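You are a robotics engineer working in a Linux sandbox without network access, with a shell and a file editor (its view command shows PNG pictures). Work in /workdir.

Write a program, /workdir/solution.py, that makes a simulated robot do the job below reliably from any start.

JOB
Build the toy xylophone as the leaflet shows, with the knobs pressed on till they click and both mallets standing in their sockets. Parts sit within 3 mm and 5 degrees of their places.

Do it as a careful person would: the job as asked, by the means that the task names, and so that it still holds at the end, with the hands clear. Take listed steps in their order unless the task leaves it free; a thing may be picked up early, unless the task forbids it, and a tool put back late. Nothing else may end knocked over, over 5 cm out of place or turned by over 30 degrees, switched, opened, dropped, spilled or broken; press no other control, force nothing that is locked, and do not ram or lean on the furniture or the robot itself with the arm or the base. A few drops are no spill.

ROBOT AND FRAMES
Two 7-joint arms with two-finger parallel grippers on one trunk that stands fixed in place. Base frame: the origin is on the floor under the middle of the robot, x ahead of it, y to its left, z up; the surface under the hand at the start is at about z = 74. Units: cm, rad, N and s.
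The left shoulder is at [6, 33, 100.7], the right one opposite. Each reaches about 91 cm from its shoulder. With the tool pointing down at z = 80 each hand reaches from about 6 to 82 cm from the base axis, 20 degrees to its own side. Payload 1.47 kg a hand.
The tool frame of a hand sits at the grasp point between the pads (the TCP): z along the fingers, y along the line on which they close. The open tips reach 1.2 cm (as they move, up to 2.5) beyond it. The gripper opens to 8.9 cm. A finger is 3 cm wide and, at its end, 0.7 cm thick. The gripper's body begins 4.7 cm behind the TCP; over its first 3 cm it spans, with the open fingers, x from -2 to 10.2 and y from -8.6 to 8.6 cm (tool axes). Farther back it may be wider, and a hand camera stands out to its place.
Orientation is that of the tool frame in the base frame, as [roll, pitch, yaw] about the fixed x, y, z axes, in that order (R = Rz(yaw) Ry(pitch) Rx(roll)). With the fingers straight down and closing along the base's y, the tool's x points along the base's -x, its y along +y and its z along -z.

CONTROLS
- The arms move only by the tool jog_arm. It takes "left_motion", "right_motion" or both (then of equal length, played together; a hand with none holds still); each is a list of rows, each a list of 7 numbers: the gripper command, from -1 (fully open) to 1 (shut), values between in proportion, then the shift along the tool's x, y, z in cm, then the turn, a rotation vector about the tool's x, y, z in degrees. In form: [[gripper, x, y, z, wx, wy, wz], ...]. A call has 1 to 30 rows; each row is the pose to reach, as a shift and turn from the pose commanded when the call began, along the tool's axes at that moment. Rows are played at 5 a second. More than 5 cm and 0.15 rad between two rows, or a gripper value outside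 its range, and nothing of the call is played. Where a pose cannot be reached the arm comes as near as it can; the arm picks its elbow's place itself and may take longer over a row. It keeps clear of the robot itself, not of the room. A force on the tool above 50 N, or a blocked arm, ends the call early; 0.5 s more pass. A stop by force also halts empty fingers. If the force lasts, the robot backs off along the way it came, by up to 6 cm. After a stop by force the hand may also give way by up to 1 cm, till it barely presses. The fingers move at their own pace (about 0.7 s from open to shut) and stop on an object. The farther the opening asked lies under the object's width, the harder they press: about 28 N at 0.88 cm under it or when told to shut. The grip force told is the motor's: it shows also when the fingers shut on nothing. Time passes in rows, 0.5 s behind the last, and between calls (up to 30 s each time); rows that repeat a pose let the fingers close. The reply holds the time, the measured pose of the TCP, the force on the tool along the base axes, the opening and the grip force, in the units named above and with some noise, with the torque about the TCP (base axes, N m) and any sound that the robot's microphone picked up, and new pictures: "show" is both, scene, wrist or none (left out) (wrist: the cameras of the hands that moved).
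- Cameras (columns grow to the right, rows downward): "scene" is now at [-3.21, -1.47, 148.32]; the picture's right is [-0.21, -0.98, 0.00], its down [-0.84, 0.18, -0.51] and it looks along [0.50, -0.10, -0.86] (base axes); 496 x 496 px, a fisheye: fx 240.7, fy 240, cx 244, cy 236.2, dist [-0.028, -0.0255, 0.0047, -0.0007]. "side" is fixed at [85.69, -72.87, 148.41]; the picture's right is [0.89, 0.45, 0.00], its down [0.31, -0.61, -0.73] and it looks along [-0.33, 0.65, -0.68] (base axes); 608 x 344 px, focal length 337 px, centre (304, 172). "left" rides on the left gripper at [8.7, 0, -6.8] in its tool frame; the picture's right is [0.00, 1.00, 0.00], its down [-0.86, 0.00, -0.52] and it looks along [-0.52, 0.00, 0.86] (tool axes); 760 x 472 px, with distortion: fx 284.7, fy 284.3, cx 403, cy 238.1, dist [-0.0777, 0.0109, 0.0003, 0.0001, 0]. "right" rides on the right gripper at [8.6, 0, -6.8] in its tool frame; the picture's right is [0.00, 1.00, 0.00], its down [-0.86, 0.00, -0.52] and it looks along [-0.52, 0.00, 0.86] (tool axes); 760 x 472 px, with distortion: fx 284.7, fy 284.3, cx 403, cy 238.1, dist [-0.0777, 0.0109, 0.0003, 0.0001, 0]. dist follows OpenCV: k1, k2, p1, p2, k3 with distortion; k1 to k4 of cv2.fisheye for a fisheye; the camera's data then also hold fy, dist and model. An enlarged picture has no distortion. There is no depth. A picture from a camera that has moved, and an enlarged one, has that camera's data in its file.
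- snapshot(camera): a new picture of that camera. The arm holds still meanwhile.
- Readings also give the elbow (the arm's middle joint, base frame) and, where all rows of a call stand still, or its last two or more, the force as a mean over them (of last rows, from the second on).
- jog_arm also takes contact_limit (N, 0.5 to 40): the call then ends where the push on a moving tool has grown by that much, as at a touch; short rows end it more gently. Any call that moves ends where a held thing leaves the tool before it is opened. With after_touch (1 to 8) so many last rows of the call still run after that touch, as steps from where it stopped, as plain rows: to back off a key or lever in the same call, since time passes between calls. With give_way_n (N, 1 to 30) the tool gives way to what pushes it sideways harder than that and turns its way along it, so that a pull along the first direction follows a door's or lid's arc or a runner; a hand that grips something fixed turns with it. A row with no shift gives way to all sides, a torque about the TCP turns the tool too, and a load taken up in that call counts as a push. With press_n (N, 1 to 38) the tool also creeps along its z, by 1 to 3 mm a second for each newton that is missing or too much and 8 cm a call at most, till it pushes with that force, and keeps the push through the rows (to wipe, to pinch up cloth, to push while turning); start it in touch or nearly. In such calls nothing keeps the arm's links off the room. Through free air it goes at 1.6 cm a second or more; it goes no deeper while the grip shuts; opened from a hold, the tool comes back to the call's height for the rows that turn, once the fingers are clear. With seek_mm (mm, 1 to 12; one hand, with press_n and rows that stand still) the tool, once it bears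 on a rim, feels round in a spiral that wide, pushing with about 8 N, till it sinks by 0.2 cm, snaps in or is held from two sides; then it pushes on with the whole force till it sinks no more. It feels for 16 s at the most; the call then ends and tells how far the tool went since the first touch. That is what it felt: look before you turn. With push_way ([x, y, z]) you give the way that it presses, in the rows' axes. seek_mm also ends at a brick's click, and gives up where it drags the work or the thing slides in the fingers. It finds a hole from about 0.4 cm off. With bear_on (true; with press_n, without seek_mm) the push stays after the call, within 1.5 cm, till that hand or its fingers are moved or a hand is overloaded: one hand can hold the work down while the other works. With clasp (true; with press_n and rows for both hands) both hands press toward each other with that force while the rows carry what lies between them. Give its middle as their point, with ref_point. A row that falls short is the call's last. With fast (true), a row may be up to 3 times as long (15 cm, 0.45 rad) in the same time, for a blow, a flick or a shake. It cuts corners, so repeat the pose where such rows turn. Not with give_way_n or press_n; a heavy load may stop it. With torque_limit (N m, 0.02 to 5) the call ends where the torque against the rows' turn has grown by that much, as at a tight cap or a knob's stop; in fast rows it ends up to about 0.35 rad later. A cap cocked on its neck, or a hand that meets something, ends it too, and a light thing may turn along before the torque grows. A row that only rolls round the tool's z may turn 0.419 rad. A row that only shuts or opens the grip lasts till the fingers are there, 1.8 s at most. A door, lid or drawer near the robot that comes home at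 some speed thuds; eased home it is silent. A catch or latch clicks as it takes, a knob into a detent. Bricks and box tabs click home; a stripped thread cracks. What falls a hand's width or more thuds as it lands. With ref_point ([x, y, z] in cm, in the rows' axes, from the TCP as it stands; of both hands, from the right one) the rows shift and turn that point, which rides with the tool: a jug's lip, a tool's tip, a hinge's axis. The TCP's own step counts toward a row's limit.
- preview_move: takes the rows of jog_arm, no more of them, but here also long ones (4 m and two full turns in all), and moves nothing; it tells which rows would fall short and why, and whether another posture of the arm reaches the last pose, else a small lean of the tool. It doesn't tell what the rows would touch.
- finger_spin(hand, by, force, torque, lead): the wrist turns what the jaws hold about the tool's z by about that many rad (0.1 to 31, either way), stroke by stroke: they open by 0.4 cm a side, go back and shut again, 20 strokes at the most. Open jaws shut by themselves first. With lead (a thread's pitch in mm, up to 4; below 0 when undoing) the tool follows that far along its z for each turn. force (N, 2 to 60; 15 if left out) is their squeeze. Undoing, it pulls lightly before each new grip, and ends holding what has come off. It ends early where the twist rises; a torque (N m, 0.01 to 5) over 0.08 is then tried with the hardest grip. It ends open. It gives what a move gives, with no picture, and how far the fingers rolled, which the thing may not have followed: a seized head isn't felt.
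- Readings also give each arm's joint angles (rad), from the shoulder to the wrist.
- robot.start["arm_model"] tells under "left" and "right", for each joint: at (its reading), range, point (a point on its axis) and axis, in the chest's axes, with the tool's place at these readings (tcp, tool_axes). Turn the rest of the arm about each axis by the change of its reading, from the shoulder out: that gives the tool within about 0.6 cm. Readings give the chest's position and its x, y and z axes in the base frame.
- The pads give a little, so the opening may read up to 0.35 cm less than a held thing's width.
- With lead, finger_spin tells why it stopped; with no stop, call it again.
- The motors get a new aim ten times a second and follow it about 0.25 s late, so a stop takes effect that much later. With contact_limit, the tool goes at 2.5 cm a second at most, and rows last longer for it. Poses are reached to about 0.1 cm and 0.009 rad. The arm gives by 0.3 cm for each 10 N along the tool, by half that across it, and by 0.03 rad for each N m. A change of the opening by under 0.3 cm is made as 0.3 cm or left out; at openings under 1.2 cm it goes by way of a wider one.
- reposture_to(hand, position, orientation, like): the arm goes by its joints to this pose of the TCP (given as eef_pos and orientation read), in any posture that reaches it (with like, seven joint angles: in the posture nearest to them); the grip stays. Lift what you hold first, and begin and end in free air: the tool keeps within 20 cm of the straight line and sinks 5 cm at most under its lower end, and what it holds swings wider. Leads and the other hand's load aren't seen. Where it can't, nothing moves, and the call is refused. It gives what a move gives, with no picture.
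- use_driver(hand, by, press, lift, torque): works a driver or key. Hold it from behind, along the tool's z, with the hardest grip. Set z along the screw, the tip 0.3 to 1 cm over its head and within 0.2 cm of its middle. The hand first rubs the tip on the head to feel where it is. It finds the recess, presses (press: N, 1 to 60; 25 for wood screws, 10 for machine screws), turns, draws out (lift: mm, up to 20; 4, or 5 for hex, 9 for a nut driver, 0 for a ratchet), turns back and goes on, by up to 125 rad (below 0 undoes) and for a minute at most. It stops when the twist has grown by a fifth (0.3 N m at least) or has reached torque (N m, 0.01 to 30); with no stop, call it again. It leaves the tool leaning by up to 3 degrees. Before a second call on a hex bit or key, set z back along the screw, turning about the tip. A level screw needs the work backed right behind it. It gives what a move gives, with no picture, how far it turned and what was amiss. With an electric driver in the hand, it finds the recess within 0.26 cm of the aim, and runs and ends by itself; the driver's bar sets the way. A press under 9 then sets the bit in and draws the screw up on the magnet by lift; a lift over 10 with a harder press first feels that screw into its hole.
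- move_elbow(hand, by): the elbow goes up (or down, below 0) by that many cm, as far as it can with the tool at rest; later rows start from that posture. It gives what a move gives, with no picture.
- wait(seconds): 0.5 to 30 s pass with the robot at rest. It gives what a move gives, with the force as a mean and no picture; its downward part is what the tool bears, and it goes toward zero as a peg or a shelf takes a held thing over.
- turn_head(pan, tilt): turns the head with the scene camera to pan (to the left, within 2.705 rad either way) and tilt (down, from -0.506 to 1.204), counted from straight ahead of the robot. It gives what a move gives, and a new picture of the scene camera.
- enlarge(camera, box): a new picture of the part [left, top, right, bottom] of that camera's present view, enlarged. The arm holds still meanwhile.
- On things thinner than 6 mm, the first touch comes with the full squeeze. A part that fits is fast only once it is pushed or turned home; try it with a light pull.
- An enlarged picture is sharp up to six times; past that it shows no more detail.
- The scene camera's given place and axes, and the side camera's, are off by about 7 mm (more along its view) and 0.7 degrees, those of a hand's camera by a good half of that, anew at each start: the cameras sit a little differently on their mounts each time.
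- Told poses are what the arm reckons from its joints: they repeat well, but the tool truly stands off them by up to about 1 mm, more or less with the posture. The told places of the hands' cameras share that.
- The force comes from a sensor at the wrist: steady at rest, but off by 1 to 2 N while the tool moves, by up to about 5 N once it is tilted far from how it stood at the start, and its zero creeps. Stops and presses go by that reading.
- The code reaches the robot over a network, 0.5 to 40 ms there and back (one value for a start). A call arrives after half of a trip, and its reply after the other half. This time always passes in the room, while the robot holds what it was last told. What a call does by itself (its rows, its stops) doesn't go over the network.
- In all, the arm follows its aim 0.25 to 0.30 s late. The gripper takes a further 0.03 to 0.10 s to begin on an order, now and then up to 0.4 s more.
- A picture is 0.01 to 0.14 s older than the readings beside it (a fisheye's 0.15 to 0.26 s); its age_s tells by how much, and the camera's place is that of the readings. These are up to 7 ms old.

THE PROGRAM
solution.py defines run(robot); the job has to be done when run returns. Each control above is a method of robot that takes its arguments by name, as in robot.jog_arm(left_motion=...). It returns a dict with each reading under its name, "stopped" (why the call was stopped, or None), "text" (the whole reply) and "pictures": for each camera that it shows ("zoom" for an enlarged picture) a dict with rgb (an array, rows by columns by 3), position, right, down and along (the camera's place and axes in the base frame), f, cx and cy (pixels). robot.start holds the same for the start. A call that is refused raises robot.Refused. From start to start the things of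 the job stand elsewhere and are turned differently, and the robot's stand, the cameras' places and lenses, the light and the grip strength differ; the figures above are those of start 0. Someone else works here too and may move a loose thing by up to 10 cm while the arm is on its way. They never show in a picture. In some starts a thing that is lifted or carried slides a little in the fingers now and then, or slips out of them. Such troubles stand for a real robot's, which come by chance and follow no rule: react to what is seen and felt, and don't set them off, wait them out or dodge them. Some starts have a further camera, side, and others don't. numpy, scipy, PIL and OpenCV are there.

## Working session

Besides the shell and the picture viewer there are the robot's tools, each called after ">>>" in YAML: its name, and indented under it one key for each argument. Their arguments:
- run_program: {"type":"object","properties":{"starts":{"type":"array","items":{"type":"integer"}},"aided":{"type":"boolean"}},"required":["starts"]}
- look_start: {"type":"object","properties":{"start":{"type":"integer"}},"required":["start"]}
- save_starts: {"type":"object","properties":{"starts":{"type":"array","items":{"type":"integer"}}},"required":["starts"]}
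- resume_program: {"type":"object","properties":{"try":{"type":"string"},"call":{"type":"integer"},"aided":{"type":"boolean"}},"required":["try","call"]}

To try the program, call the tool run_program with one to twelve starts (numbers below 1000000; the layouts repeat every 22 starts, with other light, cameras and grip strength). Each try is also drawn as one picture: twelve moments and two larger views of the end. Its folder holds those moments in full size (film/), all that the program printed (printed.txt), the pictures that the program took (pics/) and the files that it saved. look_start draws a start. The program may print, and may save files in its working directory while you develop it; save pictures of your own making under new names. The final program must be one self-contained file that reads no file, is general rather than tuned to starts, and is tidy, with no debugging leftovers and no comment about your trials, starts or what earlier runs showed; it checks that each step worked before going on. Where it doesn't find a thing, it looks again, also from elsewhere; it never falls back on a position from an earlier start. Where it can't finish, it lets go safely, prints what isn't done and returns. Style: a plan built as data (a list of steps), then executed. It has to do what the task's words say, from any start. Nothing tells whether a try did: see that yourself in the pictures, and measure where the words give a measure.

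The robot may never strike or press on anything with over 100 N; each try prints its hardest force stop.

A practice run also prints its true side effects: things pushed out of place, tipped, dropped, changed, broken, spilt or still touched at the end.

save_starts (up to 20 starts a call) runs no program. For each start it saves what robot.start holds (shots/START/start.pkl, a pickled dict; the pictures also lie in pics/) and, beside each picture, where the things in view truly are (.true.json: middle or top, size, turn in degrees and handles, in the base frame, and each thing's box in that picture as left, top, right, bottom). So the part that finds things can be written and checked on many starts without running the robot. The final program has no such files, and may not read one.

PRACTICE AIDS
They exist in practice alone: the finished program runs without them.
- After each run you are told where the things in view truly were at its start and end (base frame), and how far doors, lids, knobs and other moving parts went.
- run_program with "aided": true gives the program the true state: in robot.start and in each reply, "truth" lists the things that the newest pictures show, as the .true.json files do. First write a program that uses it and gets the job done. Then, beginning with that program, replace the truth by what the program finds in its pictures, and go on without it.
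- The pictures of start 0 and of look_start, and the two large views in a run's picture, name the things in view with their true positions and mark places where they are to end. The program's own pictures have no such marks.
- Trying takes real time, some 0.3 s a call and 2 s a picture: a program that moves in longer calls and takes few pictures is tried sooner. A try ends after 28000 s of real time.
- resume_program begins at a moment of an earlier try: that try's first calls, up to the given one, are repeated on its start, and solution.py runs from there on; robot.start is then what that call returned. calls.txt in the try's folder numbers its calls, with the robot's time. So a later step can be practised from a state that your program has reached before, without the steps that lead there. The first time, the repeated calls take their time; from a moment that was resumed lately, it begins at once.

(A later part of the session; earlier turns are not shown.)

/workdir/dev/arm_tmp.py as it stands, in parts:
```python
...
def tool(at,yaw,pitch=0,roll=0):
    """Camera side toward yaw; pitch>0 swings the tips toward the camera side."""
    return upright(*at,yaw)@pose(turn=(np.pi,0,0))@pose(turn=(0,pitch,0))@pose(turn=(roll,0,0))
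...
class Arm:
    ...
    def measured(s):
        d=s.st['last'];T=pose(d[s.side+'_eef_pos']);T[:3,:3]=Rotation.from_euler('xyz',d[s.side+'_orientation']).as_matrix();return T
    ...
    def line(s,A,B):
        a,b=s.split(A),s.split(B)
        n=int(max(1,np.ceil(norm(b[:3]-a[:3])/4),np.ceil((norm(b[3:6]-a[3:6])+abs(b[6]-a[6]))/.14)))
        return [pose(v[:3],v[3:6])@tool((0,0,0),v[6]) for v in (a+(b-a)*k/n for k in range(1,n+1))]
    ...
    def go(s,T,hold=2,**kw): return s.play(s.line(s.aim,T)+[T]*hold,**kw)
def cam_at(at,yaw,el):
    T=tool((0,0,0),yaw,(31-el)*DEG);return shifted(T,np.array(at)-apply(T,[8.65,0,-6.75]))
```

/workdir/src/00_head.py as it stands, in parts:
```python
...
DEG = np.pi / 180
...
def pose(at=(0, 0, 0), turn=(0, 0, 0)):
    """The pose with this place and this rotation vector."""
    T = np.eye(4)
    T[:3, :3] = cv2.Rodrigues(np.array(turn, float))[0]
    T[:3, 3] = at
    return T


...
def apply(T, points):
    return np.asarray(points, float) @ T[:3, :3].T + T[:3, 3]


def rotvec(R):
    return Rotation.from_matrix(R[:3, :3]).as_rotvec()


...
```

>>> run_program:
  starts: [0,3]

```text
start 0: the program ran to its end; ended at 58 s after 17 calls; force stops 0; side effects: none; picture: runs/007_start0/film.png
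truly, at the start (base frame, cm): xylophone base middle [45.3, -2.7, 77.2], turned -156.0 degrees; brown rail middle [69.1, 14.4, 75.5], turned -94.0 degrees; brown rail middle [70.7, -19.7, 75.5], turned -91.0 degrees; red bar middle [40.5, 18.9, 74.5], turned -86.0 degrees; orange bar middle [56.5, -35.4, 74.5], turned -89.0 degrees; yellow bar middle [87.5, 26.6, 74.5], turned -29.0 degrees; green bar middle [54.7, 41.5, 74.5], turned 65.0 degrees; teal bar middle [52.0, -45.2, 74.5], turned -59.0 degrees; blue bar middle [60.0, -24.8, 74.5], turned -84.0 degrees; purple bar middle [59.4, 30.1, 74.5], turned 141.0 degrees; pink bar middle [49.4, -30.7, 74.5], turned -86.0 degrees; white keeper strip middle [74.4, 13.1, 74.5], turned -89.0 degrees; white keeper strip middle [75.8, -19.0, 74.5], turned -93.0 degrees; mallet middle [67.4, -39.3, 82.0], turned 97.0 degrees; mallet middle [72.9, -38.7, 82.0], turned 97.0 degrees; black knob middle [59.9, 18.0, 74.8], turned 140.0 degrees
truly, at the end (base frame, cm): xylophone base middle [45.3, -2.7, 77.2], turned -156.0 degrees; brown rail middle [69.1, 14.4, 75.5], turned -94.0 degrees; brown rail middle [70.7, -19.7, 75.5], turned -91.0 degrees; red bar middle [40.5, 18.9, 74.5], turned -86.0 degrees; orange bar middle [56.5, -35.4, 74.5], turned -89.0 degrees; yellow bar middle [87.5, 26.6, 74.5], turned -29.0 degrees; green bar middle [54.7, 41.5, 74.5], turned 65.0 degrees; teal bar middle [52.0, -45.2, 74.5], turned -59.0 degrees; blue bar middle [60.0, -24.8, 74.5], turned -84.0 degrees; purple bar middle [59.4, 30.1, 74.5], turned 141.0 degrees; pink bar middle [49.4, -30.7, 74.5], turned -86.0 degrees; white keeper strip middle [74.4, 13.1, 74.5], turned -89.0 degrees; white keeper strip middle [75.8,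 -19.0, 74.5], turned -93.0 degrees; mallet middle [67.4, -39.3, 82.0], turned 97.0 degrees; mallet middle [72.9, -38.7, 82.0], turned 97.0 degrees; black knob middle [59.9, 18.0, 74.8], turned 140.0 degrees
left [-0.119, -0.738, 0.11, 2.665, -0.014, 0.677, 0.166] [-9.69, 30.6, 125.89]
left [-0.112, 0.255, 0.068, 1.731, 0.01, 0.614, -0.056] [18.39, 34.0, 127.7]
left [0.244, 0.396, 0.206, 1.538, -0.175, 0.681, 0.171] [21.3, 28.1, 125.69]
left [0.291, -0.208, 0.342, 2.381, 0.227, 0.424, -0.232] [4.32, 31.69, 130.4]
left [0.201, 0.387, 0.236, 1.581, 0.312, 1.312, -1.946] [21.19, 28.7, 125.89]
left [0.955, 0.321, -0.07, 1.669, -0.391, 1.255, 1.902] [14.49, 21.59, 126.79]
off left 10.93 0.205 stopped in row 11 (left hand): the arm was blocked; the commanded pose is now the measured one ['the left forearm leant on something, up to 44 N'] [0.71, -0.862, -0.499, 2.649, -0.733, 0.935, 0.829]
right [0.169, -0.74, -0.15, 2.656, -0.311, 0.712, 0.382] [-9.6, -36.48, 125.81]
right [0.239, 0.274, -0.356, 1.726, 0.236, 0.628, -0.237] [18.69, -31.8, 127.57]
right [0.555, 0.342, -0.232, 1.618, 0.126, 0.658, -0.073] [19.09, -26.3, 126.59]
off right 0.32 0.005 None ['the left forearm leant on something, up to 4 N'] [0.695, -0.206, -0.058, 2.386, 0.058, 0.426, -0.11]
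right [0.695, -0.206, -0.058, 2.386, 0.058, 0.426, -0.11] [5.49, -33.81, 130.49]
right [0.59, 0.387, -0.239, 1.571, 0.478, 1.36, -2.051] [19.8, -25.3, 125.9]
right [1.461, 0.386, -0.672, 1.682, -0.176, 1.201, 1.756] [10.9, -18.61, 126.31]
real 86.86561965942383

start 3: the program ran to its end; ended at 58 s after 16 calls; force stops 0; side effects: none; picture: runs/007_start3/film.png
truly, at the start (base frame, cm): xylophone base middle [57.7, 10.3, 77.2], turned -83.0 degrees; brown rail middle [69.7, 23.0, 75.5], turned -89.0 degrees; brown rail middle [70.7, -7.7, 75.5], turned -91.0 degrees; red bar middle [52.8, 33.6, 74.5], turned -90.0 degrees; orange bar middle [45.7, -28.3, 74.5], turned -76.0 degrees; yellow bar middle [73.6, 56.4, 74.5], turned -91.0 degrees; green bar middle [83.7, 37.3, 74.5], turned -141.0 degrees; teal bar middle [36.7, -34.9, 74.5], turned 89.0 degrees; blue bar middle [40.4, -9.2, 74.5], turned -59.0 degrees; purple bar middle [52.6, 41.3, 74.5], turned 80.0 degrees; pink bar middle [74.7, -39.3, 74.5], turned -138.0 degrees; white keeper strip middle [73.5, 24.0, 74.5], turned -92.0 degrees; white keeper strip middle [74.9, -5.4, 74.5], turned -85.0 degrees; mallet middle [67.6, -27.6, 82.0], turned 78.0 degrees; mallet middle [73.1, -28.7, 82.0], turned 78.0 degrees; black knob middle [67.6, 40.2, 74.8], turned 31.0 degrees
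truly, at the end (base frame, cm): xylophone base middle [57.7, 10.3, 77.2], turned -83.0 degrees; brown rail middle [69.7, 23.0, 75.5], turned -89.0 degrees; brown rail middle [70.7, -7.7, 75.5], turned -91.0 degrees; red bar middle [52.8, 33.6, 74.5], turned -90.0 degrees; orange bar middle [45.7, -28.3, 74.5], turned -76.0 degrees; yellow bar middle [73.6, 56.4, 74.5], turned -91.0 degrees; green bar middle [83.7, 37.3, 74.5], turned -141.0 degrees; teal bar middle [36.7, -34.9, 74.5], turned 89.0 degrees; blue bar middle [40.4, -9.2, 74.5], turned -59.0 degrees; purple bar middle [52.6, 41.3, 74.5], turned 80.0 degrees; pink bar middle [74.7, -39.3, 74.5], turned -138.0 degrees; white keeper strip middle [73.5, 24.0, 74.5], turned -92.0 degrees; white keeper strip middle [74.9, -5.4, 74.5], turned -85.0 degrees; mallet middle [67.6, -27.6, 82.0], turned 78.0 degrees; mallet middle [73.1, -28.7, 82.0], turned 78.0 degrees; black knob middle [67.6, 40.2, 74.8], turned 31.0 degrees
left [0.18, -0.744, -0.159, 2.662, -0.337, 0.703, 0.41] [-9.57, 36.71, 125.8]
left [0.257, 0.267, -0.342, 1.73, 0.201, 0.623, -0.178] [18.58, 31.49, 127.61]
left [0.586, 0.394, -0.209, 1.539, 0.072, 0.674, 0.019] [19.9, 25.01, 125.81]
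left [0.703, -0.195, -0.068, 2.381, 0.051, 0.419, -0.106] [5.8, 33.58, 130.5]
left [0.595, 0.389, -0.25, 1.569, 0.483, 1.365, -2.051] [19.81, 25.19, 125.91]
left [1.466, 0.393, -0.681, 1.674, -0.166, 1.211, 1.752] [10.9, 18.5, 126.2]
right [-0.054, -0.733, 0.052, 2.665, -0.08, 0.679, 0.216] [-9.7, -31.91, 126.0]
right [-0.04, 0.26, -0.049, 1.723, 0.093, 0.623, -0.143] [18.59, -33.8, 127.7]
right [0.264, 0.339, 0.106, 1.616, -0.065, 0.654, 0.044] [20.0, -28.7, 126.6]
right [0.375, -0.206, 0.258, 2.382, 0.197, 0.421, -0.215] [4.61, -32.1, 130.39]
right [0.269, 0.379, 0.154, 1.581, 0.337, 1.316, -1.96] [20.89, -28.09, 125.99]
right [1.073, 0.325, -0.206, 1.67, -0.353, 1.244, 1.874] [13.71, -21.01, 126.81]
real 88.36625123023987
```

```bash
cd /workdir; ls -la --time-style=full-iso runs/007_start0 runs/007_start3 | grep -v total; ls runs/007_start0/film; cat runs/007_start0/calls.txt | tr '\n' ';'; python3 - <<'E'
import sys,glob,cv2,numpy as np
f=sorted(glob.glob('runs/007_start0/film/*'))
ims=[cv2.imread(x) for x in f]
print(ims[0].shape)
cv2.imwrite('dev/a.png',np.hstack([ims[4],ims[6],ims[7]]))
E
```

```text
runs/007_start0:
drwxr-xr-x 4 agent agent     4096 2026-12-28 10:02:03.082936604 +0000 .
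drwxr-xr-x 8 agent agent     4096 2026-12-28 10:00:27.942933127 +0000 ..
-rw-r--r-- 1 agent agent      296 1970-01-01 00:00:00.000000000 +0000 calls.txt
drwxr-xr-x 2 agent agent     4096 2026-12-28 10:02:03.074936604 +0000 film
-rw-r--r-- 1 agent agent   920690 1970-01-01 00:00:00.000000000 +0000 film.png
-rw-r--r-- 1 agent agent 12924581 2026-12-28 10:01:55.582936330 +0000 log.pkl
drwxr-xr-x 2 agent agent     4096 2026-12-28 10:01:55.563987059 +0000 pics
-rw-r--r-- 1 agent agent     1321 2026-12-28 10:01:55.582936330 +0000 printed.txt
-rw-r--r-- 1 agent agent     4582 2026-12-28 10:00:27.947884041 +0000 solution.py

runs/007_start3:
drwxr-xr-x 4 agent agent     4096 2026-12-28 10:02:03.834936631 +0000 .
drwxr-xr-x 8 agent agent     4096 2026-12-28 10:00:27.942933127 +0000 ..
-rw-r--r-- 1 agent agent      278 1970-01-01 00:00:00.000000000 +0000 calls.txt
drwxr-xr-x 2 agent agent     4096 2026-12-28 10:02:03.826936631 +0000 film
-rw-r--r-- 1 agent agent   934310 1970-01-01 00:00:00.000000000 +0000 film.png
-rw-r--r-- 1 agent agent 12924581 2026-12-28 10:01:56.058936347 +0000 log.pkl
drwxr-xr-x 2 agent agent     4096 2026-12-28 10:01:56.042042150 +0000 pics
-rw-r--r-- 1 agent agent      970 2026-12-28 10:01:56.058936347 +0000 printed.txt
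-rw-r--r-- 1 agent agent     4582 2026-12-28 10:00:26.840995637 +0000 solution.py
00_0s.png
01_6s.png
02_13s.png
03_19s.png
04_26s.png
05_32s.png
06_32s.png
07_38s.png
08_43s.png
09_50s.png
10_57s.png
11_58s.png
1 6.4 s jog_arm;2 12.9 s jog_arm;3 13.7 s jog_arm;4 16.2 s jog_arm;5 19.0 s jog_arm;6 21.3 s jog_arm;7 25.9 s jog_arm;8 32.4 s jog_arm;9 33.4 s jog_arm;10 36.0 s jog_arm;11 37.8 s jog_arm;12 40.5 s jog_arm;13 43.3 s jog_arm;14 45.8 s jog_arm;15 50.2 s jog_arm;16 56.7 s jog_arm;17 57.7 s jog_arm;(400, 640, 3)
```

View /workdir/dev/a.png

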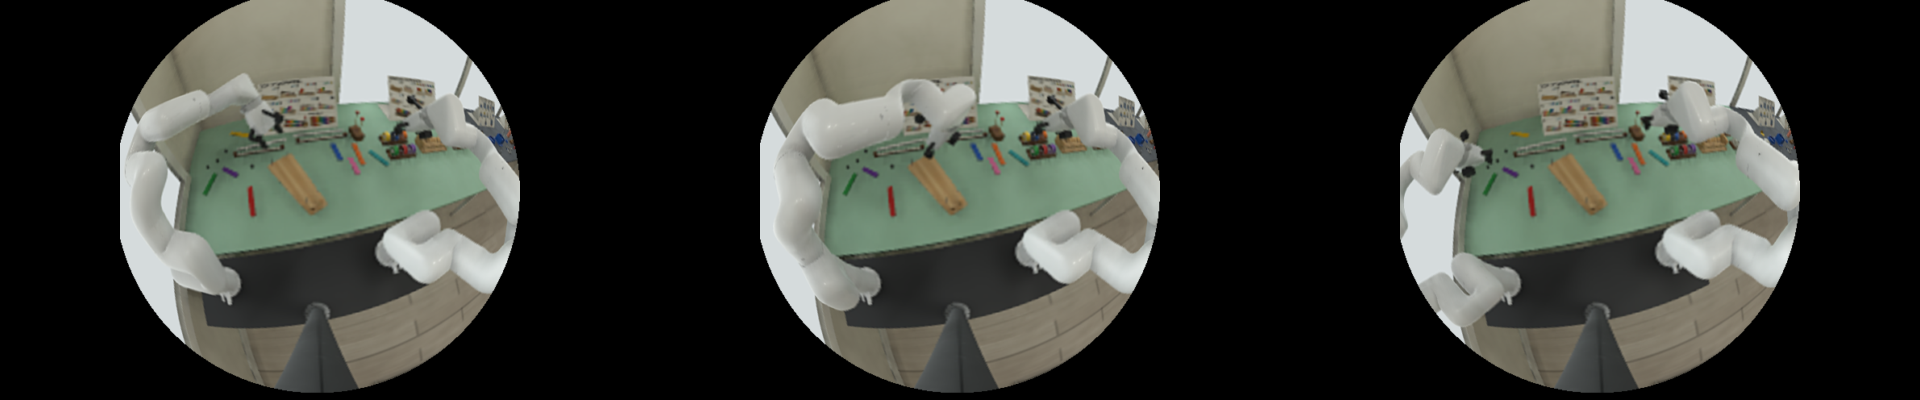

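```bash
cd /workdir; cat > dev/iktest.py <<'E'
exec(open('src/00_head.py').read()+open('dev/arm_tmp.py').read())
np.set_printoptions(precision=3,suppress=True,linewidth=200)
def fk(m,q):
    T=pose((0,0,100.7));P=[];A=[]
    for p,a,q0,qq in zip(m['point'],m['axis'],m['at'],q):
        p=np.array(p);a=np.array(a);P.append(apply(T,p));A.append(T[:3,:3]@a)
        D=pose(turn=a*(qq-q0));D[:3,3]=p-D[:3,:3]@p;T=T@D
    E=pose(m['tcp']);E[:3,:3]=np.array(m['tool_axes']).T
    return np.array(P),np.array(A),T@E
def ik(m,q,G,W):
    for _ in range(6):
        P,A,T=fk(m,q);e=np.r_[(G[:3,3]-T[:3,3])/100,rotvec(G[:3,:3]@T[:3,:3].T)]
        J=np.r_[np.cross(A,T[:3,3]-P).T/100,A.T]*W
        q=q+W*(J.T@np.linalg.solve(J@J.T+1e-5*np.eye(6),e))
    return q
for st in(0,3):
    s=pickle.load(open(f'shots/{st}/start.pkl','rb'));log=pickle.load(open(f'runs/007_start{st}/log.pkl','rb'))
    for a,b in zip(log,log[1:]):
        if a['side']!=b['side']:continue
        A=Arm(None,a['side'],{'last':s});m=s['arm_model'][a['side']];q=np.array(a['q'])
        for T in A.line(a['aim'],b['aim']): q=ik(m,q,T,np.ones(7))
        print(st,a['side'],q-b['q'],'fk err',fk(m,b['q'])[2][:3,3]-b['eef'][:3,3], 'elbow',fk(m,b['q'])[0][3])
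E
python3 dev/iktest.py
```

```text
0 left [-0.006 -0.     0.006  0.001  0.003  0.001 -0.004] fk err [0.023 0.009 0.05 ] elbow [ 18.416  34.039 127.738]
0 left [-0.005  0.002  0.006 -0.001 -0.007 -0.001  0.002] fk err [-0.052 -0.043  0.03 ] elbow [ 21.305  28.085 125.757]
0 left [-0.02  -0.001  0.019 -0.004  0.017  0.005 -0.015] fk err [ 0.02   0.033 -0.042] elbow [  4.33   31.666 130.393]
0 left [ 0.014 -0.004 -0.017  0.003  0.003 -0.002 -0.001] fk err [-0.019 -0.064  0.017] elbow [ 21.219  28.649 125.913]
0 left [ 0.031  0.002 -0.036 -0.003  0.011  0.    -0.007] fk err [-0.036  0.037 -0.045] elbow [ 14.508  21.613 126.858]
0 right [ 0.035  0.006 -0.046 -0.007  0.021  0.007 -0.013] fk err [ 0.023  0.091 -0.023] elbow [ 18.735 -31.773 127.571]
0 right [-0.028  0.001  0.028 -0.001 -0.018 -0.009  0.01 ] fk err [ 0.002  0.037 -0.008] elbow [ 19.072 -26.307 126.586]
0 right [ 0.035 -0.    -0.035  0.    -0.016 -0.001  0.012] fk err [-0.005 -0.004  0.005] elbow [  5.526 -33.782 130.448]
0 right [-0.015 -0.002  0.016  0.002 -0.006 -0.001  0.004] fk err [-0.005  0.031  0.023] elbow [ 19.799 -25.248 125.904]
0 right [-0.001  0.004 -0.001 -0.006  0.006  0.008 -0.001] fk err [-0.     0.004  0.023] elbow [ 10.869 -18.61  126.293]
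3 left [ 0.052  0.007 -0.06  -0.002  0.024  0.005 -0.018] fk err [-0.005 -0.009  0.05 ] elbow [ 18.537  31.528 127.657]
3 left [-0.019  0.002  0.023  0.001 -0.012 -0.002  0.01 ] fk err [0.023 0.007 0.143] elbow [ 19.924  25.067 125.783]
3 left [ 0.023 -0.003 -0.023  0.002 -0.011 -0.003  0.007] fk err [-0.01  -0.041 -0.052] elbow [  5.82   33.625 130.459]
3 left [-0.019 -0.004  0.025  0.004 -0.01  -0.006  0.004] fk err [0.034 0.035 0.042] elbow [ 19.828  25.212 125.882]
3 left [ 0.006  0.    -0.007  0.003  0.002 -0.003 -0.001] fk err [-0.017 -0.004 -0.044] elbow [ 10.857  18.441 126.204]
3 right [ 0.009 -0.    -0.01   0.001  0.008 -0.002 -0.008] fk err [-0.036  0.05   0.012] elbow [ 18.576 -33.758 127.665]
3 right [-0.    -0.001 -0.002  0.002  0.005 -0.007 -0.003] fk err [-0.035  0.071 -0.081] elbow [ 20.009 -28.636 126.595]
3 right [-0.006  0.003  0.006 -0.003  0.002  0.003  0.   ] fk err [-0.     0.04   0.058] elbow [  4.551 -32.129 130.415]
3 right [ 0.018 -0.    -0.023  0.001  0.01   0.002 -0.008] fk err [0.008 0.035 0.082] elbow [ 20.878 -28.061 126.   ]
3 right [-0.019  0.001  0.021 -0.003 -0.002  0.004  0.005] fk err [ 0.051 -0.029  0.054] elbow [ 13.733 -21.014 126.823]
```

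```bash
cd /workdir
cat src/00_head.py dev/arm_tmp.py > solution.py; cat >> solution.py <<'E'
def run(robot):
    t0=time.time()
    st={'last':robot.start};L=Arm(robot,'left',st);R=Arm(robot,'right',st);log=[]
    def shot(A,T):
        o=A.go(T,2,show='wrist');log.append(dict(side=A.side,pic=o['pictures'][A.side],eef=A.measured(),aim=A.aim,q=o[A.side+'_joint angles']))
    for A,s in((R,-1),(L,1)):
        shot(A,cam_at((56,36*s,114),0,0))
        st['last']=robot.move_elbow(hand=A.side,by=10)
    for A,s in((L,1),(R,-1)):
        for at,yaw,el in (((78,36*s,113),0,0),((74,4*s,113),-20*s,0),((48,4*s,112),-35*s,0)):
            shot(A,cam_at(at,yaw*DEG,el))
        for yaw in (-150,-30,90):
            shot(A,tool((51,0,91),yaw*s*DEG))
        if s==1: A.go(cam_at((56,36*s,114),0,0))
    pickle.dump(log,open('log.pkl','wb'));print('real',time.time()-t0)
E
```

```text
(no output)
```

>>> run_program:
  starts: [0,1,2,3,4,5,6,7,8,9,10]

```text
start 0: the program ran to its end; ended at 58 s after 17 calls; force stops 0; side effects: none; picture: runs/008_start0/film.png
truly, at the start (base frame, cm): xylophone base middle [45.3, -2.7, 77.2], turned -156.0 degrees; brown rail middle [69.1, 14.4, 75.5], turned -94.0 degrees; brown rail middle [70.7, -19.7, 75.5], turned -91.0 degrees; red bar middle [40.5, 18.9, 74.5], turned -86.0 degrees; orange bar middle [56.5, -35.4, 74.5], turned -89.0 degrees; yellow bar middle [87.5, 26.6, 74.5], turned -29.0 degrees; green bar middle [54.7, 41.5, 74.5], turned 65.0 degrees; teal bar middle [52.0, -45.2, 74.5], turned -59.0 degrees; blue bar middle [60.0, -24.8, 74.5], turned -84.0 degrees; purple bar middle [59.4, 30.1, 74.5], turned 141.0 degrees; pink bar middle [49.4, -30.7, 74.5], turned -86.0 degrees; white keeper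 strip middle [74.4, 13.1, 74.5], turned -89.0 degrees; white keeper strip middle [75.8, -19.0, 74.5], turned -93.0 degrees; mallet middle [67.4, -39.3, 82.0], turned 97.0 degrees; mallet middle [72.9, -38.7, 82.0], turned 97.0 degrees; black knob middle [59.9, 18.0, 74.8], turned 140.0 degrees
truly, at the end (base frame, cm): xylophone base middle [45.3, -2.7, 77.2], turned -156.0 degrees; brown rail middle [69.1, 14.4, 75.5], turned -94.0 degrees; brown rail middle [70.7, -19.7, 75.5], turned -91.0 degrees; red bar middle [40.5, 18.9, 74.5], turned -86.0 degrees; orange bar middle [56.5, -35.4, 74.5], turned -89.0 degrees; yellow bar middle [87.5, 26.6, 74.5], turned -29.0 degrees; green bar middle [54.7, 41.5, 74.5], turned 65.0 degrees; teal bar middle [52.0, -45.2, 74.5], turned -59.0 degrees; blue bar middle [60.0, -24.8, 74.5], turned -84.0 degrees; purple bar middle [59.4, 30.1, 74.5], turned 141.0 degrees; pink bar middle [49.4, -30.7, 74.5], turned -86.0 degrees; white keeper strip middle [74.4, 13.1, 74.5], turned -89.0 degrees; white keeper strip middle [75.8, -19.0, 74.5], turned -93.0 degrees; mallet middle [67.4, -39.3, 82.0], turned 97.0 degrees; mallet middle [72.9, -38.7, 82.0], turned 97.0 degrees; black knob middle [59.9, 18.0, 74.8], turned 140.0 degrees
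real 102.58888125419617

start 1: the program crashed; ended at 38 s after 16 calls; force stops 0; side effects: none; picture: runs/008_start1/film.png
truly, at the start (base frame, cm): xylophone base middle [55.8, -3.6, 77.2], turned -93.0 degrees; brown rail middle [70.1, 17.4, 75.5], turned -87.0 degrees; brown rail middle [66.6, -13.2, 75.5], turned -89.0 degrees; red bar middle [53.7, 23.0, 74.5], turned -93.0 degrees; orange bar middle [44.0, -32.5, 74.5], turned -97.0 degrees; yellow bar middle [51.3, 46.1, 74.5], turned 116.0 degrees; green bar middle [57.7, 17.1, 74.5], turned -95.0 degrees; teal bar middle [54.7, -42.6, 74.5], turned 71.0 degrees; blue bar middle [48.3, -25.6, 74.5], turned -98.0 degrees; purple bar middle [49.3, 32.0, 74.5], turned -101.0 degrees; pink bar middle [83.2, -26.2, 74.5], turned 91.0 degrees; white keeper strip middle [77.6, 8.1, 74.5], turned -89.0 degrees; white keeper strip middle [72.2, -18.8, 74.5], turned -85.0 degrees; mallet middle [72.0, -40.3, 82.0], turned 84.0 degrees; mallet middle [77.6, -40.9, 82.0], turned 84.0 degrees; black knob middle [66.0, 42.8, 74.8], turned 113.0 degrees
truly, at the end (base frame, cm): xylophone base middle [55.8, -3.6, 77.2], turned -93.0 degrees; brown rail middle [70.1, 17.4, 75.5], turned -87.0 degrees; brown rail middle [66.6, -13.2, 75.5], turned -89.0 degrees; red bar middle [53.7, 23.0, 74.5], turned -93.0 degrees; orange bar middle [44.0, -32.5, 74.5], turned -97.0 degrees; yellow bar middle [51.3, 46.1, 74.5], turned 116.0 degrees; green bar middle [57.7, 17.1, 74.5], turned -95.0 degrees; teal bar middle [54.7, -42.6, 74.5], turned 71.0 degrees; blue bar middle [48.3, -25.6, 74.5], turned -98.0 degrees; purple bar middle [49.3, 32.0, 74.5], turned -101.0 degrees; pink bar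 middle [83.2, -26.2, 74.5], turned 91.0 degrees; white keeper strip middle [77.6, 8.1, 74.5], turned -89.0 degrees; white keeper strip middle [72.2, -18.8, 74.5], turned -85.0 degrees; mallet middle [72.0, -40.3, 82.0], turned 84.0 degrees; mallet middle [77.6, -40.9, 82.0], turned 84.0 degrees; black knob middle [84.1, 28.4, 74.8], turned -153.0 degrees
off right 4.43 2.264 None ['right hand out of reach, approached as far as the arm can: row 9 (row 9: joint 7 at its end (1 is at the shoulder); short by 0.3 cm and 0.157 rad)'] [2.213, -1.855, -0.648, 2.094, -1.552, 2.428, -3.063]
off right 25.35 2.264 None ['right hand out of reach, approached as far as the arm can: row 1 (row 1: joint 7 at its end (1 is at the shoulder); short by 1.3 cm and 0.122 rad)'] [2.21, -1.85, -0.651, 2.094, -1.548, 2.424, -3.061]
off right 35.99 2.592 None ['right hand out of reach, approached as far as the arm can: row 1 (row 1: joint 7 at its end (1 is at the shoulder); short by 1.6 cm and 0.122 rad)'] [2.21, -1.85, -0.651, 2.094, -1.548, 2.424, -3.061]
off right 28.21 2.84 None ['right hand out of reach, approached as far as the arm can: row 1 (row 1: joint 7 at its end (1 is at the shoulder); short by 1.2 cm and 0.122 rad)'] [2.21, -1.85, -0.651, 2.094, -1.548, 2.424, -3.061]
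off right 29.83 2.231 None ['right hand out of reach, approached as far as the arm can: row 1 (row 1: joint 7 at its end (1 is at the shoulder); short by 1.0 cm and 0.14 rad)'] [2.21, -1.85, -0.651, 2.094, -1.548, 2.424, -3.061]
Traceback (most recent call last):
  File "solution.py", line 123, in run
    shot(A,tool((51,0,91),yaw*s*DEG))
    ~~~~^^^^^^^^^^^^^^^^^^^^^^^^^^^^^
  File "solution.py", line 115, in shot
    o=A.go(T,2,show='wrist');log.append(dict(side=A.side,pic=o['pictures'][A.side],eef=A.measured(),aim=A.aim,q=o[A.side+'_joint angles']))
  File "solution.py", line 108, in go
    def go(s,T,hold=2,**kw): return s.play(s.line(s.aim,T)+[T]*hold,**kw)
                                    ~~~~~~^^^^^^^^^^^^^^^^^^^^^^^^^^^^^^^
  File "solution.py", line 103, in play
    o=s.robot.jog_arm(**{s.side+'_motion':rows},**(kw if i+30>=len(Ts) else {}));s.st['last']=o;s.aim=Ts[i:i+30][-1]
Refused: row 1 steps farther than a row can; nothing moved

start 2: the program ran to its end; ended at 59 s after 17 calls; force stops 0; side effects: none; picture: runs/008_start2/film.png
truly, at the start (base frame, cm): xylophone base middle [57.7, -4.0, 77.2], turned -86.0 degrees; brown rail middle [53.5, 37.3, 75.5], turned 15.0 degrees; brown rail middle [68.9, -20.0, 75.5], turned -92.0 degrees; red bar middle [47.5, 23.1, 74.5], turned -84.0 degrees; orange bar middle [60.9, -32.9, 74.5], turned 0.0 degrees; yellow bar middle [50.6, 29.3, 74.5], turned 97.0 degrees; green bar middle [54.5, 16.6, 74.5], turned -85.0 degrees; teal bar middle [42.2, -42.6, 74.5], turned 64.0 degrees; blue bar middle [40.5, -16.8, 74.5], turned -121.0 degrees; purple bar middle [64.7, 22.2, 74.5], turned 1.0 degrees; pink bar middle [89.7, -42.6, 74.5], turned 99.0 degrees; white keeper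 strip middle [73.9, 11.6, 74.5], turned -89.0 degrees; white keeper strip middle [74.0, -19.7, 74.5], turned -87.0 degrees; mallet middle [69.4, -39.1, 82.0], turned 94.0 degrees; mallet middle [75.0, -38.6, 82.0], turned 94.0 degrees; black knob middle [71.5, 42.4, 74.8], turned -63.0 degrees
truly, at the end (base frame, cm): xylophone base middle [57.7, -4.0, 77.2], turned -86.0 degrees; brown rail middle [53.5, 37.3, 75.5], turned 15.0 degrees; brown rail middle [68.9, -20.0, 75.5], turned -92.0 degrees; red bar middle [47.5, 23.1, 74.5], turned -84.0 degrees; orange bar middle [60.9, -32.9, 74.5], turned 0.0 degrees; yellow bar middle [50.6, 29.3, 74.5], turned 97.0 degrees; green bar middle [54.5, 16.6, 74.5], turned -85.0 degrees; teal bar middle [42.2, -42.6, 74.5], turned 64.0 degrees; blue bar middle [40.5, -16.8, 74.5], turned -121.0 degrees; purple bar middle [64.7, 22.2, 74.5], turned 1.0 degrees; pink bar middle [89.7, -42.6, 74.5], turned 99.0 degrees; white keeper strip middle [73.9, 11.6, 74.5], turned -89.0 degrees; white keeper strip middle [74.0, -19.7, 74.5], turned -87.0 degrees; mallet middle [69.4, -39.1, 82.0], turned 94.0 degrees; mallet middle [75.0, -38.6, 82.0], turned 94.0 degrees; black knob middle [71.5, 42.4, 74.8], turned -63.0 degrees
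real 97.29415369033813

start 3: the program ran to its end; ended at 58 s after 17 calls; force stops 0; side effects: none; picture: runs/008_start3/film.png
truly, at the start (base frame, cm): xylophone base middle [57.7, 10.3, 77.2], turned -83.0 degrees; brown rail middle [69.7, 23.0, 75.5], turned -89.0 degrees; brown rail middle [70.7, -7.7, 75.5], turned -91.0 degrees; red bar middle [52.8, 33.6, 74.5], turned -90.0 degrees; orange bar middle [45.7, -28.3, 74.5], turned -76.0 degrees; yellow bar middle [73.6, 56.4, 74.5], turned -91.0 degrees; green bar middle [83.7, 37.3, 74.5], turned -141.0 degrees; teal bar middle [36.7, -34.9, 74.5], turned 89.0 degrees; blue bar middle [40.4, -9.2, 74.5], turned -59.0 degrees; purple bar middle [52.6, 41.3, 74.5], turned 80.0 degrees; pink bar middle [74.7, -39.3, 74.5], turned -138.0 degrees; white keeper strip middle [73.5, 24.0, 74.5], turned -92.0 degrees; white keeper strip middle [74.9, -5.4, 74.5], turned -85.0 degrees; mallet middle [67.6, -27.6, 82.0], turned 78.0 degrees; mallet middle [73.1, -28.7, 82.0], turned 78.0 degrees; black knob middle [67.6, 40.2, 74.8], turned 31.0 degrees
truly, at the end (base frame, cm): xylophone base middle [57.7, 10.3, 77.2], turned -83.0 degrees; brown rail middle [69.7, 23.0, 75.5], turned -89.0 degrees; brown rail middle [70.7, -7.7, 75.5], turned -91.0 degrees; red bar middle [52.8, 33.6, 74.5], turned -90.0 degrees; orange bar middle [45.7, -28.3, 74.5], turned -76.0 degrees; yellow bar middle [73.6, 56.4, 74.5], turned -91.0 degrees; green bar middle [83.7, 37.3, 74.5], turned -141.0 degrees; teal bar middle [36.7, -34.9, 74.5], turned 89.0 degrees; blue bar middle [40.4, -9.2, 74.5], turned -59.0 degrees; purple bar middle [52.6, 41.3, 74.5], turned 80.0 degrees; pink bar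 middle [74.7, -39.3, 74.5], turned -138.0 degrees; white keeper strip middle [73.5, 24.0, 74.5], turned -92.0 degrees; white keeper strip middle [74.9, -5.4, 74.5], turned -85.0 degrees; mallet middle [67.6, -27.6, 82.0], turned 78.0 degrees; mallet middle [73.1, -28.7, 82.0], turned 78.0 degrees; black knob middle [67.6, 40.2, 74.8], turned 31.0 degrees
real 100.68026971817017

start 4: the program ran to its end; ended at 59 s after 17 calls; force stops 0; side effects: none; picture: runs/008_start4/film.png
truly, at the start (base frame, cm): xylophone base middle [56.7, 1.4, 77.2], turned -89.0 degrees; brown rail middle [69.2, 18.1, 75.5], turned -86.0 degrees; brown rail middle [68.4, -16.4, 75.5], turned -98.0 degrees; red bar middle [57.0, 28.8, 74.5], turned -93.0 degrees; orange bar middle [49.9, -34.7, 74.5], turned -111.0 degrees; yellow bar middle [54.4, 49.1, 74.5], turned 141.0 degrees; green bar middle [52.6, 22.3, 74.5], turned 80.0 degrees; teal bar middle [65.0, -37.8, 74.5], turned -110.0 degrees; blue bar middle [56.5, -18.4, 74.5], turned -91.0 degrees; purple bar middle [83.2, 46.0, 74.5], turned 71.0 degrees; pink bar middle [51.0, -26.9, 74.5], turned -93.0 degrees; white keeper strip middle [74.5, 22.9, 74.5], turned -86.0 degrees; white keeper strip middle [74.2, -13.0, 74.5], turned -86.0 degrees; mallet middle [78.1, -32.1, 82.0], turned 94.0 degrees; mallet middle [83.7, -31.8, 82.0], turned 94.0 degrees; black knob middle [89.9, 28.3, 74.8], turned 87.0 degrees
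truly, at the end (base frame, cm): xylophone base middle [56.7, 1.4, 77.2], turned -89.0 degrees; brown rail middle [69.2, 18.1, 75.5], turned -86.0 degrees; brown rail middle [68.4, -16.4, 75.5], turned -98.0 degrees; red bar middle [57.0, 28.8, 74.5], turned -93.0 degrees; orange bar middle [49.9, -34.7, 74.5], turned -111.0 degrees; yellow bar middle [54.4, 49.1, 74.5], turned 141.0 degrees; green bar middle [52.6, 22.3, 74.5], turned 80.0 degrees; teal bar middle [65.0, -37.8, 74.5], turned -110.0 degrees; blue bar middle [56.5, -18.4, 74.5], turned -91.0 degrees; purple bar middle [83.2, 46.0, 74.5], turned 71.0 degrees; pink bar middle [51.0, -26.9, 74.5], turned -93.0 degrees; white keeper strip middle [74.5, 22.9, 74.5], turned -86.0 degrees; white keeper strip middle [74.2, -13.0, 74.5], turned -86.0 degrees; mallet middle [78.1, -32.1, 82.0], turned 94.0 degrees; mallet middle [83.7, -31.8, 82.0], turned 94.0 degrees; black knob middle [45.5, 40.7, 74.8], turned 127.0 degrees
real 103.71487617492676

start 5: the program ran to its end; ended at 59 s after 17 calls; force stops 0; side effects: none; picture: runs/008_start5/film.png
truly, at the start (base frame, cm): xylophone base middle [46.2, 1.0, 77.2], turned -33.0 degrees; brown rail middle [70.4, 18.7, 75.5], turned -92.0 degrees; brown rail middle [69.4, -15.5, 75.5], turned -90.0 degrees; red bar middle [56.6, 29.9, 74.5], turned -87.0 degrees; orange bar middle [83.5, -32.9, 74.5], turned 46.0 degrees; yellow bar middle [50.4, 39.3, 74.5], turned -97.0 degrees; green bar middle [55.1, 21.2, 74.5], turned -107.0 degrees; teal bar middle [40.8, -26.6, 74.5], turned 38.0 degrees; blue bar middle [56.6, -18.2, 74.5], turned -89.0 degrees; purple bar middle [49.3, 48.3, 74.5], turned 75.0 degrees; pink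 bar middle [58.2, -29.6, 74.5], turned 115.0 degrees; white keeper strip middle [76.4, 22.1, 74.5], turned -91.0 degrees; white keeper strip middle [74.3, -10.5, 74.5], turned -90.0 degrees; mallet middle [59.2, -37.4, 82.0], turned 66.0 degrees; mallet middle [64.4, -39.7, 82.0], turned 66.0 degrees; black knob middle [85.8, 38.4, 74.8], turned 138.0 degrees
truly, at the end (base frame, cm): xylophone base middle [46.2, 1.0, 77.2], turned -33.0 degrees; brown rail middle [70.4, 18.7, 75.5], turned -92.0 degrees; brown rail middle [69.4, -15.5, 75.5], turned -90.0 degrees; red bar middle [56.6, 29.9, 74.5], turned -87.0 degrees; orange bar middle [83.5, -32.9, 74.5], turned 46.0 degrees; yellow bar middle [50.4, 39.3, 74.5], turned -97.0 degrees; green bar middle [55.1, 21.2, 74.5], turned -107.0 degrees; teal bar middle [40.8, -26.6, 74.5], turned 38.0 degrees; blue bar middle [56.6, -18.2, 74.5], turned -89.0 degrees; purple bar middle [49.3, 48.3, 74.5], turned 75.0 degrees; pink bar middle [58.2, -29.6, 74.5], turned 115.0 degrees; white keeper strip middle [76.4, 22.1, 74.5], turned -91.0 degrees; white keeper strip middle [74.3, -10.5, 74.5], turned -90.0 degrees; mallet middle [59.2, -37.4, 82.0], turned 66.0 degrees; mallet middle [64.4, -39.7, 82.0], turned 66.0 degrees; black knob middle [85.8, 38.4, 74.8], turned 138.0 degrees
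real 100.24919056892395

start 6: the program ran to its end; ended at 58 s after 17 calls; force stops 0; side effects: none; picture: runs/008_start6/film.png
truly, at the start (base frame, cm): xylophone base middle [53.6, -7.9, 77.2], turned -87.0 degrees; brown rail middle [69.4, 7.0, 75.5], turned -91.0 degrees; brown rail middle [77.3, -9.3, 75.5], turned -89.0 degrees; red bar middle [52.1, 18.6, 74.5], turned -97.0 degrees; orange bar middle [64.8, -53.4, 74.5], turned -88.0 degrees; yellow bar middle [47.7, 30.1, 74.5], turned -86.0 degrees; green bar middle [46.4, 12.9, 74.5], turned -97.0 degrees; teal bar middle [39.6, -38.7, 74.5], turned -97.0 degrees; blue bar middle [54.8, -31.0, 74.5], turned -65.0 degrees; purple bar middle [60.8, 42.5, 74.5], turned -83.0 degrees; pink bar middle [76.3, -46.1, 74.5], turned 105.0 degrees; white keeper strip middle [74.0, 8.5, 74.5], turned -90.0 degrees; white keeper strip middle [64.6, -10.7, 74.5], turned 90.0 degrees; mallet middle [67.0, -34.2, 82.0], turned 114.0 degrees; mallet middle [72.1, -31.9, 82.0], turned 114.0 degrees; black knob middle [69.2, 30.6, 74.8], turned -102.0 degrees
truly, at the end (base frame, cm): xylophone base middle [53.6, -7.9, 77.2], turned -87.0 degrees; brown rail middle [69.4, 7.0, 75.5], turned -91.0 degrees; brown rail middle [77.3, -9.3, 75.5], turned -89.0 degrees; red bar middle [52.1, 18.6, 74.5], turned -97.0 degrees; orange bar middle [64.8, -53.4, 74.5], turned -88.0 degrees; yellow bar middle [47.7, 30.1, 74.5], turned -86.0 degrees; green bar middle [46.4, 12.9, 74.5], turned -97.0 degrees; teal bar middle [39.6, -38.7, 74.5], turned -97.0 degrees; blue bar middle [54.8, -31.0, 74.5], turned -65.0 degrees; purple bar middle [60.8, 42.5, 74.5], turned -83.0 degrees; pink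 bar middle [76.3, -46.1, 74.5], turned 105.0 degrees; white keeper strip middle [74.0, 8.5, 74.5], turned -90.0 degrees; white keeper strip middle [64.6, -10.7, 74.5], turned 90.0 degrees; mallet middle [67.0, -34.2, 82.0], turned 114.0 degrees; mallet middle [72.1, -31.9, 82.0], turned 114.0 degrees; black knob middle [69.2, 30.6, 74.8], turned -102.0 degrees
off left 9.3 0.396 stopped in row 14 (left hand): the arm was blocked (forearm on something outside); the commanded pose is now the measured one ['the left forearm leant on something, up to 21 N'] [0.932, -0.429, -0.724, 2.372, -0.539, 0.749, 0.908]
real 105.40130662918091

start 7: the program ran to its end; ended at 58 s after 17 calls; force stops 0; side effects: none; picture: runs/008_start7/film.png
truly, at the start (base frame, cm): xylophone base middle [54.6, -6.2, 77.2], turned -101.0 degrees; brown rail middle [70.6, 12.7, 75.5], turned -91.0 degrees; brown rail middle [68.0, -21.0, 75.5], turned -89.0 degrees; red bar middle [57.3, 15.8, 74.5], turned -99.0 degrees; orange bar middle [51.2, -41.1, 74.5], turned -84.0 degrees; yellow bar middle [57.9, 38.7, 74.5], turned -79.0 degrees; green bar middle [65.2, 29.3, 74.5], turned 90.0 degrees; teal bar middle [38.3, -48.1, 74.5], turned -76.0 degrees; blue bar middle [56.1, -27.5, 74.5], turned -95.0 degrees; purple bar middle [77.7, 39.3, 74.5], turned -170.0 degrees; pink bar middle [51.0, -32.4, 74.5], turned -90.0 degrees; white keeper strip middle [75.2, 6.3, 74.5], turned -88.0 degrees; white keeper strip middle [74.0, -24.4, 74.5], turned -85.0 degrees; mallet middle [71.4, -43.0, 82.0], turned 86.0 degrees; mallet middle [76.9, -43.4, 82.0], turned 86.0 degrees; black knob middle [44.6, 19.1, 74.8], turned -44.0 degrees
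truly, at the end (base frame, cm): xylophone base middle [54.6, -6.2, 77.2], turned -101.0 degrees; brown rail middle [70.6, 12.7, 75.5], turned -91.0 degrees; brown rail middle [68.0, -21.0, 75.5], turned -89.0 degrees; red bar middle [57.3, 15.8, 74.5], turned -99.0 degrees; orange bar middle [51.2, -41.1, 74.5], turned -84.0 degrees; yellow bar middle [57.9, 38.7, 74.5], turned -79.0 degrees; green bar middle [65.2, 29.3, 74.5], turned 90.0 degrees; teal bar middle [38.3, -48.1, 74.5], turned -76.0 degrees; blue bar middle [56.1, -27.5, 74.5], turned -95.0 degrees; purple bar middle [77.7, 39.3, 74.5], turned -170.0 degrees; pink bar middle [51.0, -32.4, 74.5], turned -90.0 degrees; white keeper strip middle [75.2, 6.3, 74.5], turned -88.0 degrees; white keeper strip middle [74.0, -24.4, 74.5], turned -85.0 degrees; mallet middle [71.4, -43.0, 82.0], turned 86.0 degrees; mallet middle [76.9, -43.4, 82.0], turned 86.0 degrees; black knob middle [44.6, 19.1, 74.8], turned -44.0 degrees
off left 1.25 0.05 stopped in row 17 (left hand): the arm was blocked (forearm on something outside); the commanded pose is now the measured one ['the left forearm leant on something, up to 26 N'] [0.613, -0.497, -0.613, 2.438, -0.459, 0.632, 0.333]
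real 106.02115774154663

start 8: the program ran to its end; ended at 59 s after 17 calls; force stops 0; side effects: none; picture: runs/008_start8/film.png
truly, at the start (base frame, cm): xylophone base middle [45.4, 0.3, 77.2], turned 2.0 degrees; brown rail middle [69.3, 40.4, 75.5], turned -179.0 degrees; brown rail middle [65.6, -18.3, 75.5], turned 93.0 degrees; red bar middle [54.9, 23.3, 74.5], turned -95.0 degrees; orange bar middle [49.3, -38.4, 74.5], turned -90.0 degrees; yellow bar middle [60.2, 28.6, 74.5], turned -95.0 degrees; green bar middle [47.0, 18.2, 74.5], turned -90.0 degrees; teal bar middle [51.6, -48.3, 74.5], turned 89.0 degrees; blue bar middle [55.2, -17.6, 74.5], turned -88.0 degrees; purple bar middle [42.3, 33.0, 74.5], turned 180.0 degrees; pink bar middle [52.4, -31.5, 74.5], turned -125.0 degrees; white keeper strip middle [74.0, 13.5, 74.5], turned -90.0 degrees; white keeper strip middle [72.8, -17.1, 74.5], turned -94.0 degrees; mallet middle [68.4, -37.0, 82.0], turned 75.0 degrees; mallet middle [73.8, -38.5, 82.0], turned 75.0 degrees; black knob middle [67.8, 7.8, 74.8], turned -73.0 degrees
truly, at the end (base frame, cm): xylophone base middle [45.4, 0.3, 77.2], turned 2.0 degrees; brown rail middle [69.3, 40.4, 75.5], turned -179.0 degrees; brown rail middle [65.6, -18.3, 75.5], turned 93.0 degrees; red bar middle [54.9, 23.3, 74.5], turned -95.0 degrees; orange bar middle [49.3, -38.4, 74.5], turned -90.0 degrees; yellow bar middle [60.2, 28.6, 74.5], turned -95.0 degrees; green bar middle [47.0, 18.2, 74.5], turned -90.0 degrees; teal bar middle [51.6, -48.3, 74.5], turned 89.0 degrees; blue bar middle [55.2, -17.6, 74.5], turned -88.0 degrees; purple bar middle [42.3, 33.0, 74.5], turned 180.0 degrees; pink bar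 middle [52.4, -31.5, 74.5], turned -125.0 degrees; white keeper strip middle [74.0, 13.5, 74.5], turned -90.0 degrees; white keeper strip middle [72.8, -17.1, 74.5], turned -94.0 degrees; mallet middle [68.4, -37.0, 82.0], turned 75.0 degrees; mallet middle [73.8, -38.5, 82.0], turned 75.0 degrees; black knob middle [67.8, 7.8, 74.8], turned -73.0 degrees
real 97.63163423538208

start 9: the program ran to its end; ended at 60 s after 17 calls; force stops 0; side effects: none; picture: runs/008_start9/film.png
truly, at the start (base frame, cm): xylophone base middle [48.3, -3.1, 77.2], turned -74.0 degrees; brown rail middle [68.1, 14.5, 75.5], turned -88.0 degrees; brown rail middle [67.2, -22.5, 75.5], turned -90.0 degrees; red bar middle [56.1, 23.2, 74.5], turned -85.0 degrees; orange bar middle [53.0, -32.4, 74.5], turned -52.0 degrees; yellow bar middle [45.6, 35.3, 74.5], turned -34.0 degrees; green bar middle [55.4, 17.9, 74.5], turned -92.0 degrees; teal bar middle [62.3, -47.7, 74.5], turned 91.0 degrees; blue bar middle [56.5, -24.0, 74.5], turned -90.0 degrees; purple bar middle [58.0, 49.6, 74.5], turned -34.0 degrees; pink bar middle [63.1, -1.3, 74.5], turned -10.0 degrees; white keeper strip middle [72.8, 12.8, 74.5], turned -95.0 degrees; white keeper strip middle [90.0, -32.4, 74.5], turned -78.0 degrees; mallet middle [68.4, -40.7, 82.0], turned 89.0 degrees; mallet middle [74.0, -40.8, 82.0], turned 89.0 degrees; black knob middle [82.0, 29.3, 74.8], turned 136.0 degrees
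truly, at the end (base frame, cm): xylophone base middle [48.3, -3.1, 77.2], turned -74.0 degrees; brown rail middle [68.1, 14.5, 75.5], turned -88.0 degrees; brown rail middle [67.2, -22.5, 75.5], turned -90.0 degrees; red bar middle [56.1, 23.2, 74.5], turned -85.0 degrees; orange bar middle [53.0, -32.4, 74.5], turned -52.0 degrees; yellow bar middle [45.6, 35.3, 74.5], turned -34.0 degrees; green bar middle [55.4, 17.9, 74.5], turned -92.0 degrees; teal bar middle [62.3, -47.7, 74.5], turned 91.0 degrees; blue bar middle [56.5, -24.0, 74.5], turned -90.0 degrees; purple bar middle [58.0, 49.6, 74.5], turned -34.0 degrees; pink bar middle [63.1, -1.3, 74.5], turned -10.0 degrees; white keeper strip middle [72.8, 12.8, 74.5], turned -95.0 degrees; white keeper strip middle [90.0, -32.4, 74.5], turned -78.0 degrees; mallet middle [68.4, -40.7, 82.0], turned 89.0 degrees; mallet middle [74.0, -40.8, 82.0], turned 89.0 degrees; black knob middle [82.0, 29.3, 74.8], turned 136.0 degrees
real 98.84960627555847

start 10: the program ran to its end; ended at 59 s after 17 calls; force stops 0; side effects: none; picture: runs/008_start10/film.png
truly, at the start (base frame, cm): xylophone base middle [47.1, 7.0, 77.2], turned -156.0 degrees; brown rail middle [68.9, 21.5, 75.5], turned -91.0 degrees; brown rail middle [69.5, -8.1, 75.5], turned -93.0 degrees; red bar middle [36.4, 26.5, 74.5], turned -84.0 degrees; orange bar middle [42.2, -25.7, 74.5], turned -97.0 degrees; yellow bar middle [53.4, 27.9, 74.5], turned 107.0 degrees; green bar middle [81.5, 39.5, 74.5], turned 148.0 degrees; teal bar middle [56.9, -36.4, 74.5], turned 114.0 degrees; blue bar middle [86.3, -27.1, 74.5], turned 153.0 degrees; purple bar middle [36.7, 38.9, 74.5], turned -28.0 degrees; pink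 bar middle [46.6, -15.6, 74.5], turned -93.0 degrees; white keeper strip middle [73.7, 24.7, 74.5], turned -90.0 degrees; white keeper strip middle [73.3, -9.7, 74.5], turned -89.0 degrees; mallet middle [70.3, -30.9, 82.0], turned 83.0 degrees; mallet middle [75.9, -31.6, 82.0], turned 83.0 degrees; black knob middle [51.2, 48.0, 74.8], turned -103.0 degrees
truly, at the end (base frame, cm): xylophone base middle [47.1, 7.0, 77.2], turned -156.0 degrees; brown rail middle [68.9, 21.5, 75.5], turned -91.0 degrees; brown rail middle [69.5, -8.1, 75.5], turned -93.0 degrees; red bar middle [36.4, 26.5, 74.5], turned -84.0 degrees; orange bar middle [42.2, -25.7, 74.5], turned -97.0 degrees; yellow bar middle [53.4, 27.9, 74.5], turned 107.0 degrees; green bar middle [81.5, 39.5, 74.5], turned 148.0 degrees; teal bar middle [56.9, -36.4, 74.5], turned 114.0 degrees; blue bar middle [86.3, -27.1, 74.5], turned 153.0 degrees; purple bar middle [36.7, 38.9, 74.5], turned -28.0 degrees; pink bar middle [46.6, -15.6, 74.5], turned -93.0 degrees; white keeper strip middle [73.7, 24.7, 74.5], turned -90.0 degrees; white keeper strip middle [73.3, -9.7, 74.5], turned -89.0 degrees; mallet middle [70.3, -30.9, 82.0], turned 83.0 degrees; mallet middle [75.9, -31.6, 82.0], turned 83.0 degrees; black knob middle [51.2, 48.0, 74.8], turned -103.0 degrees
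real 99.45722365379333
```

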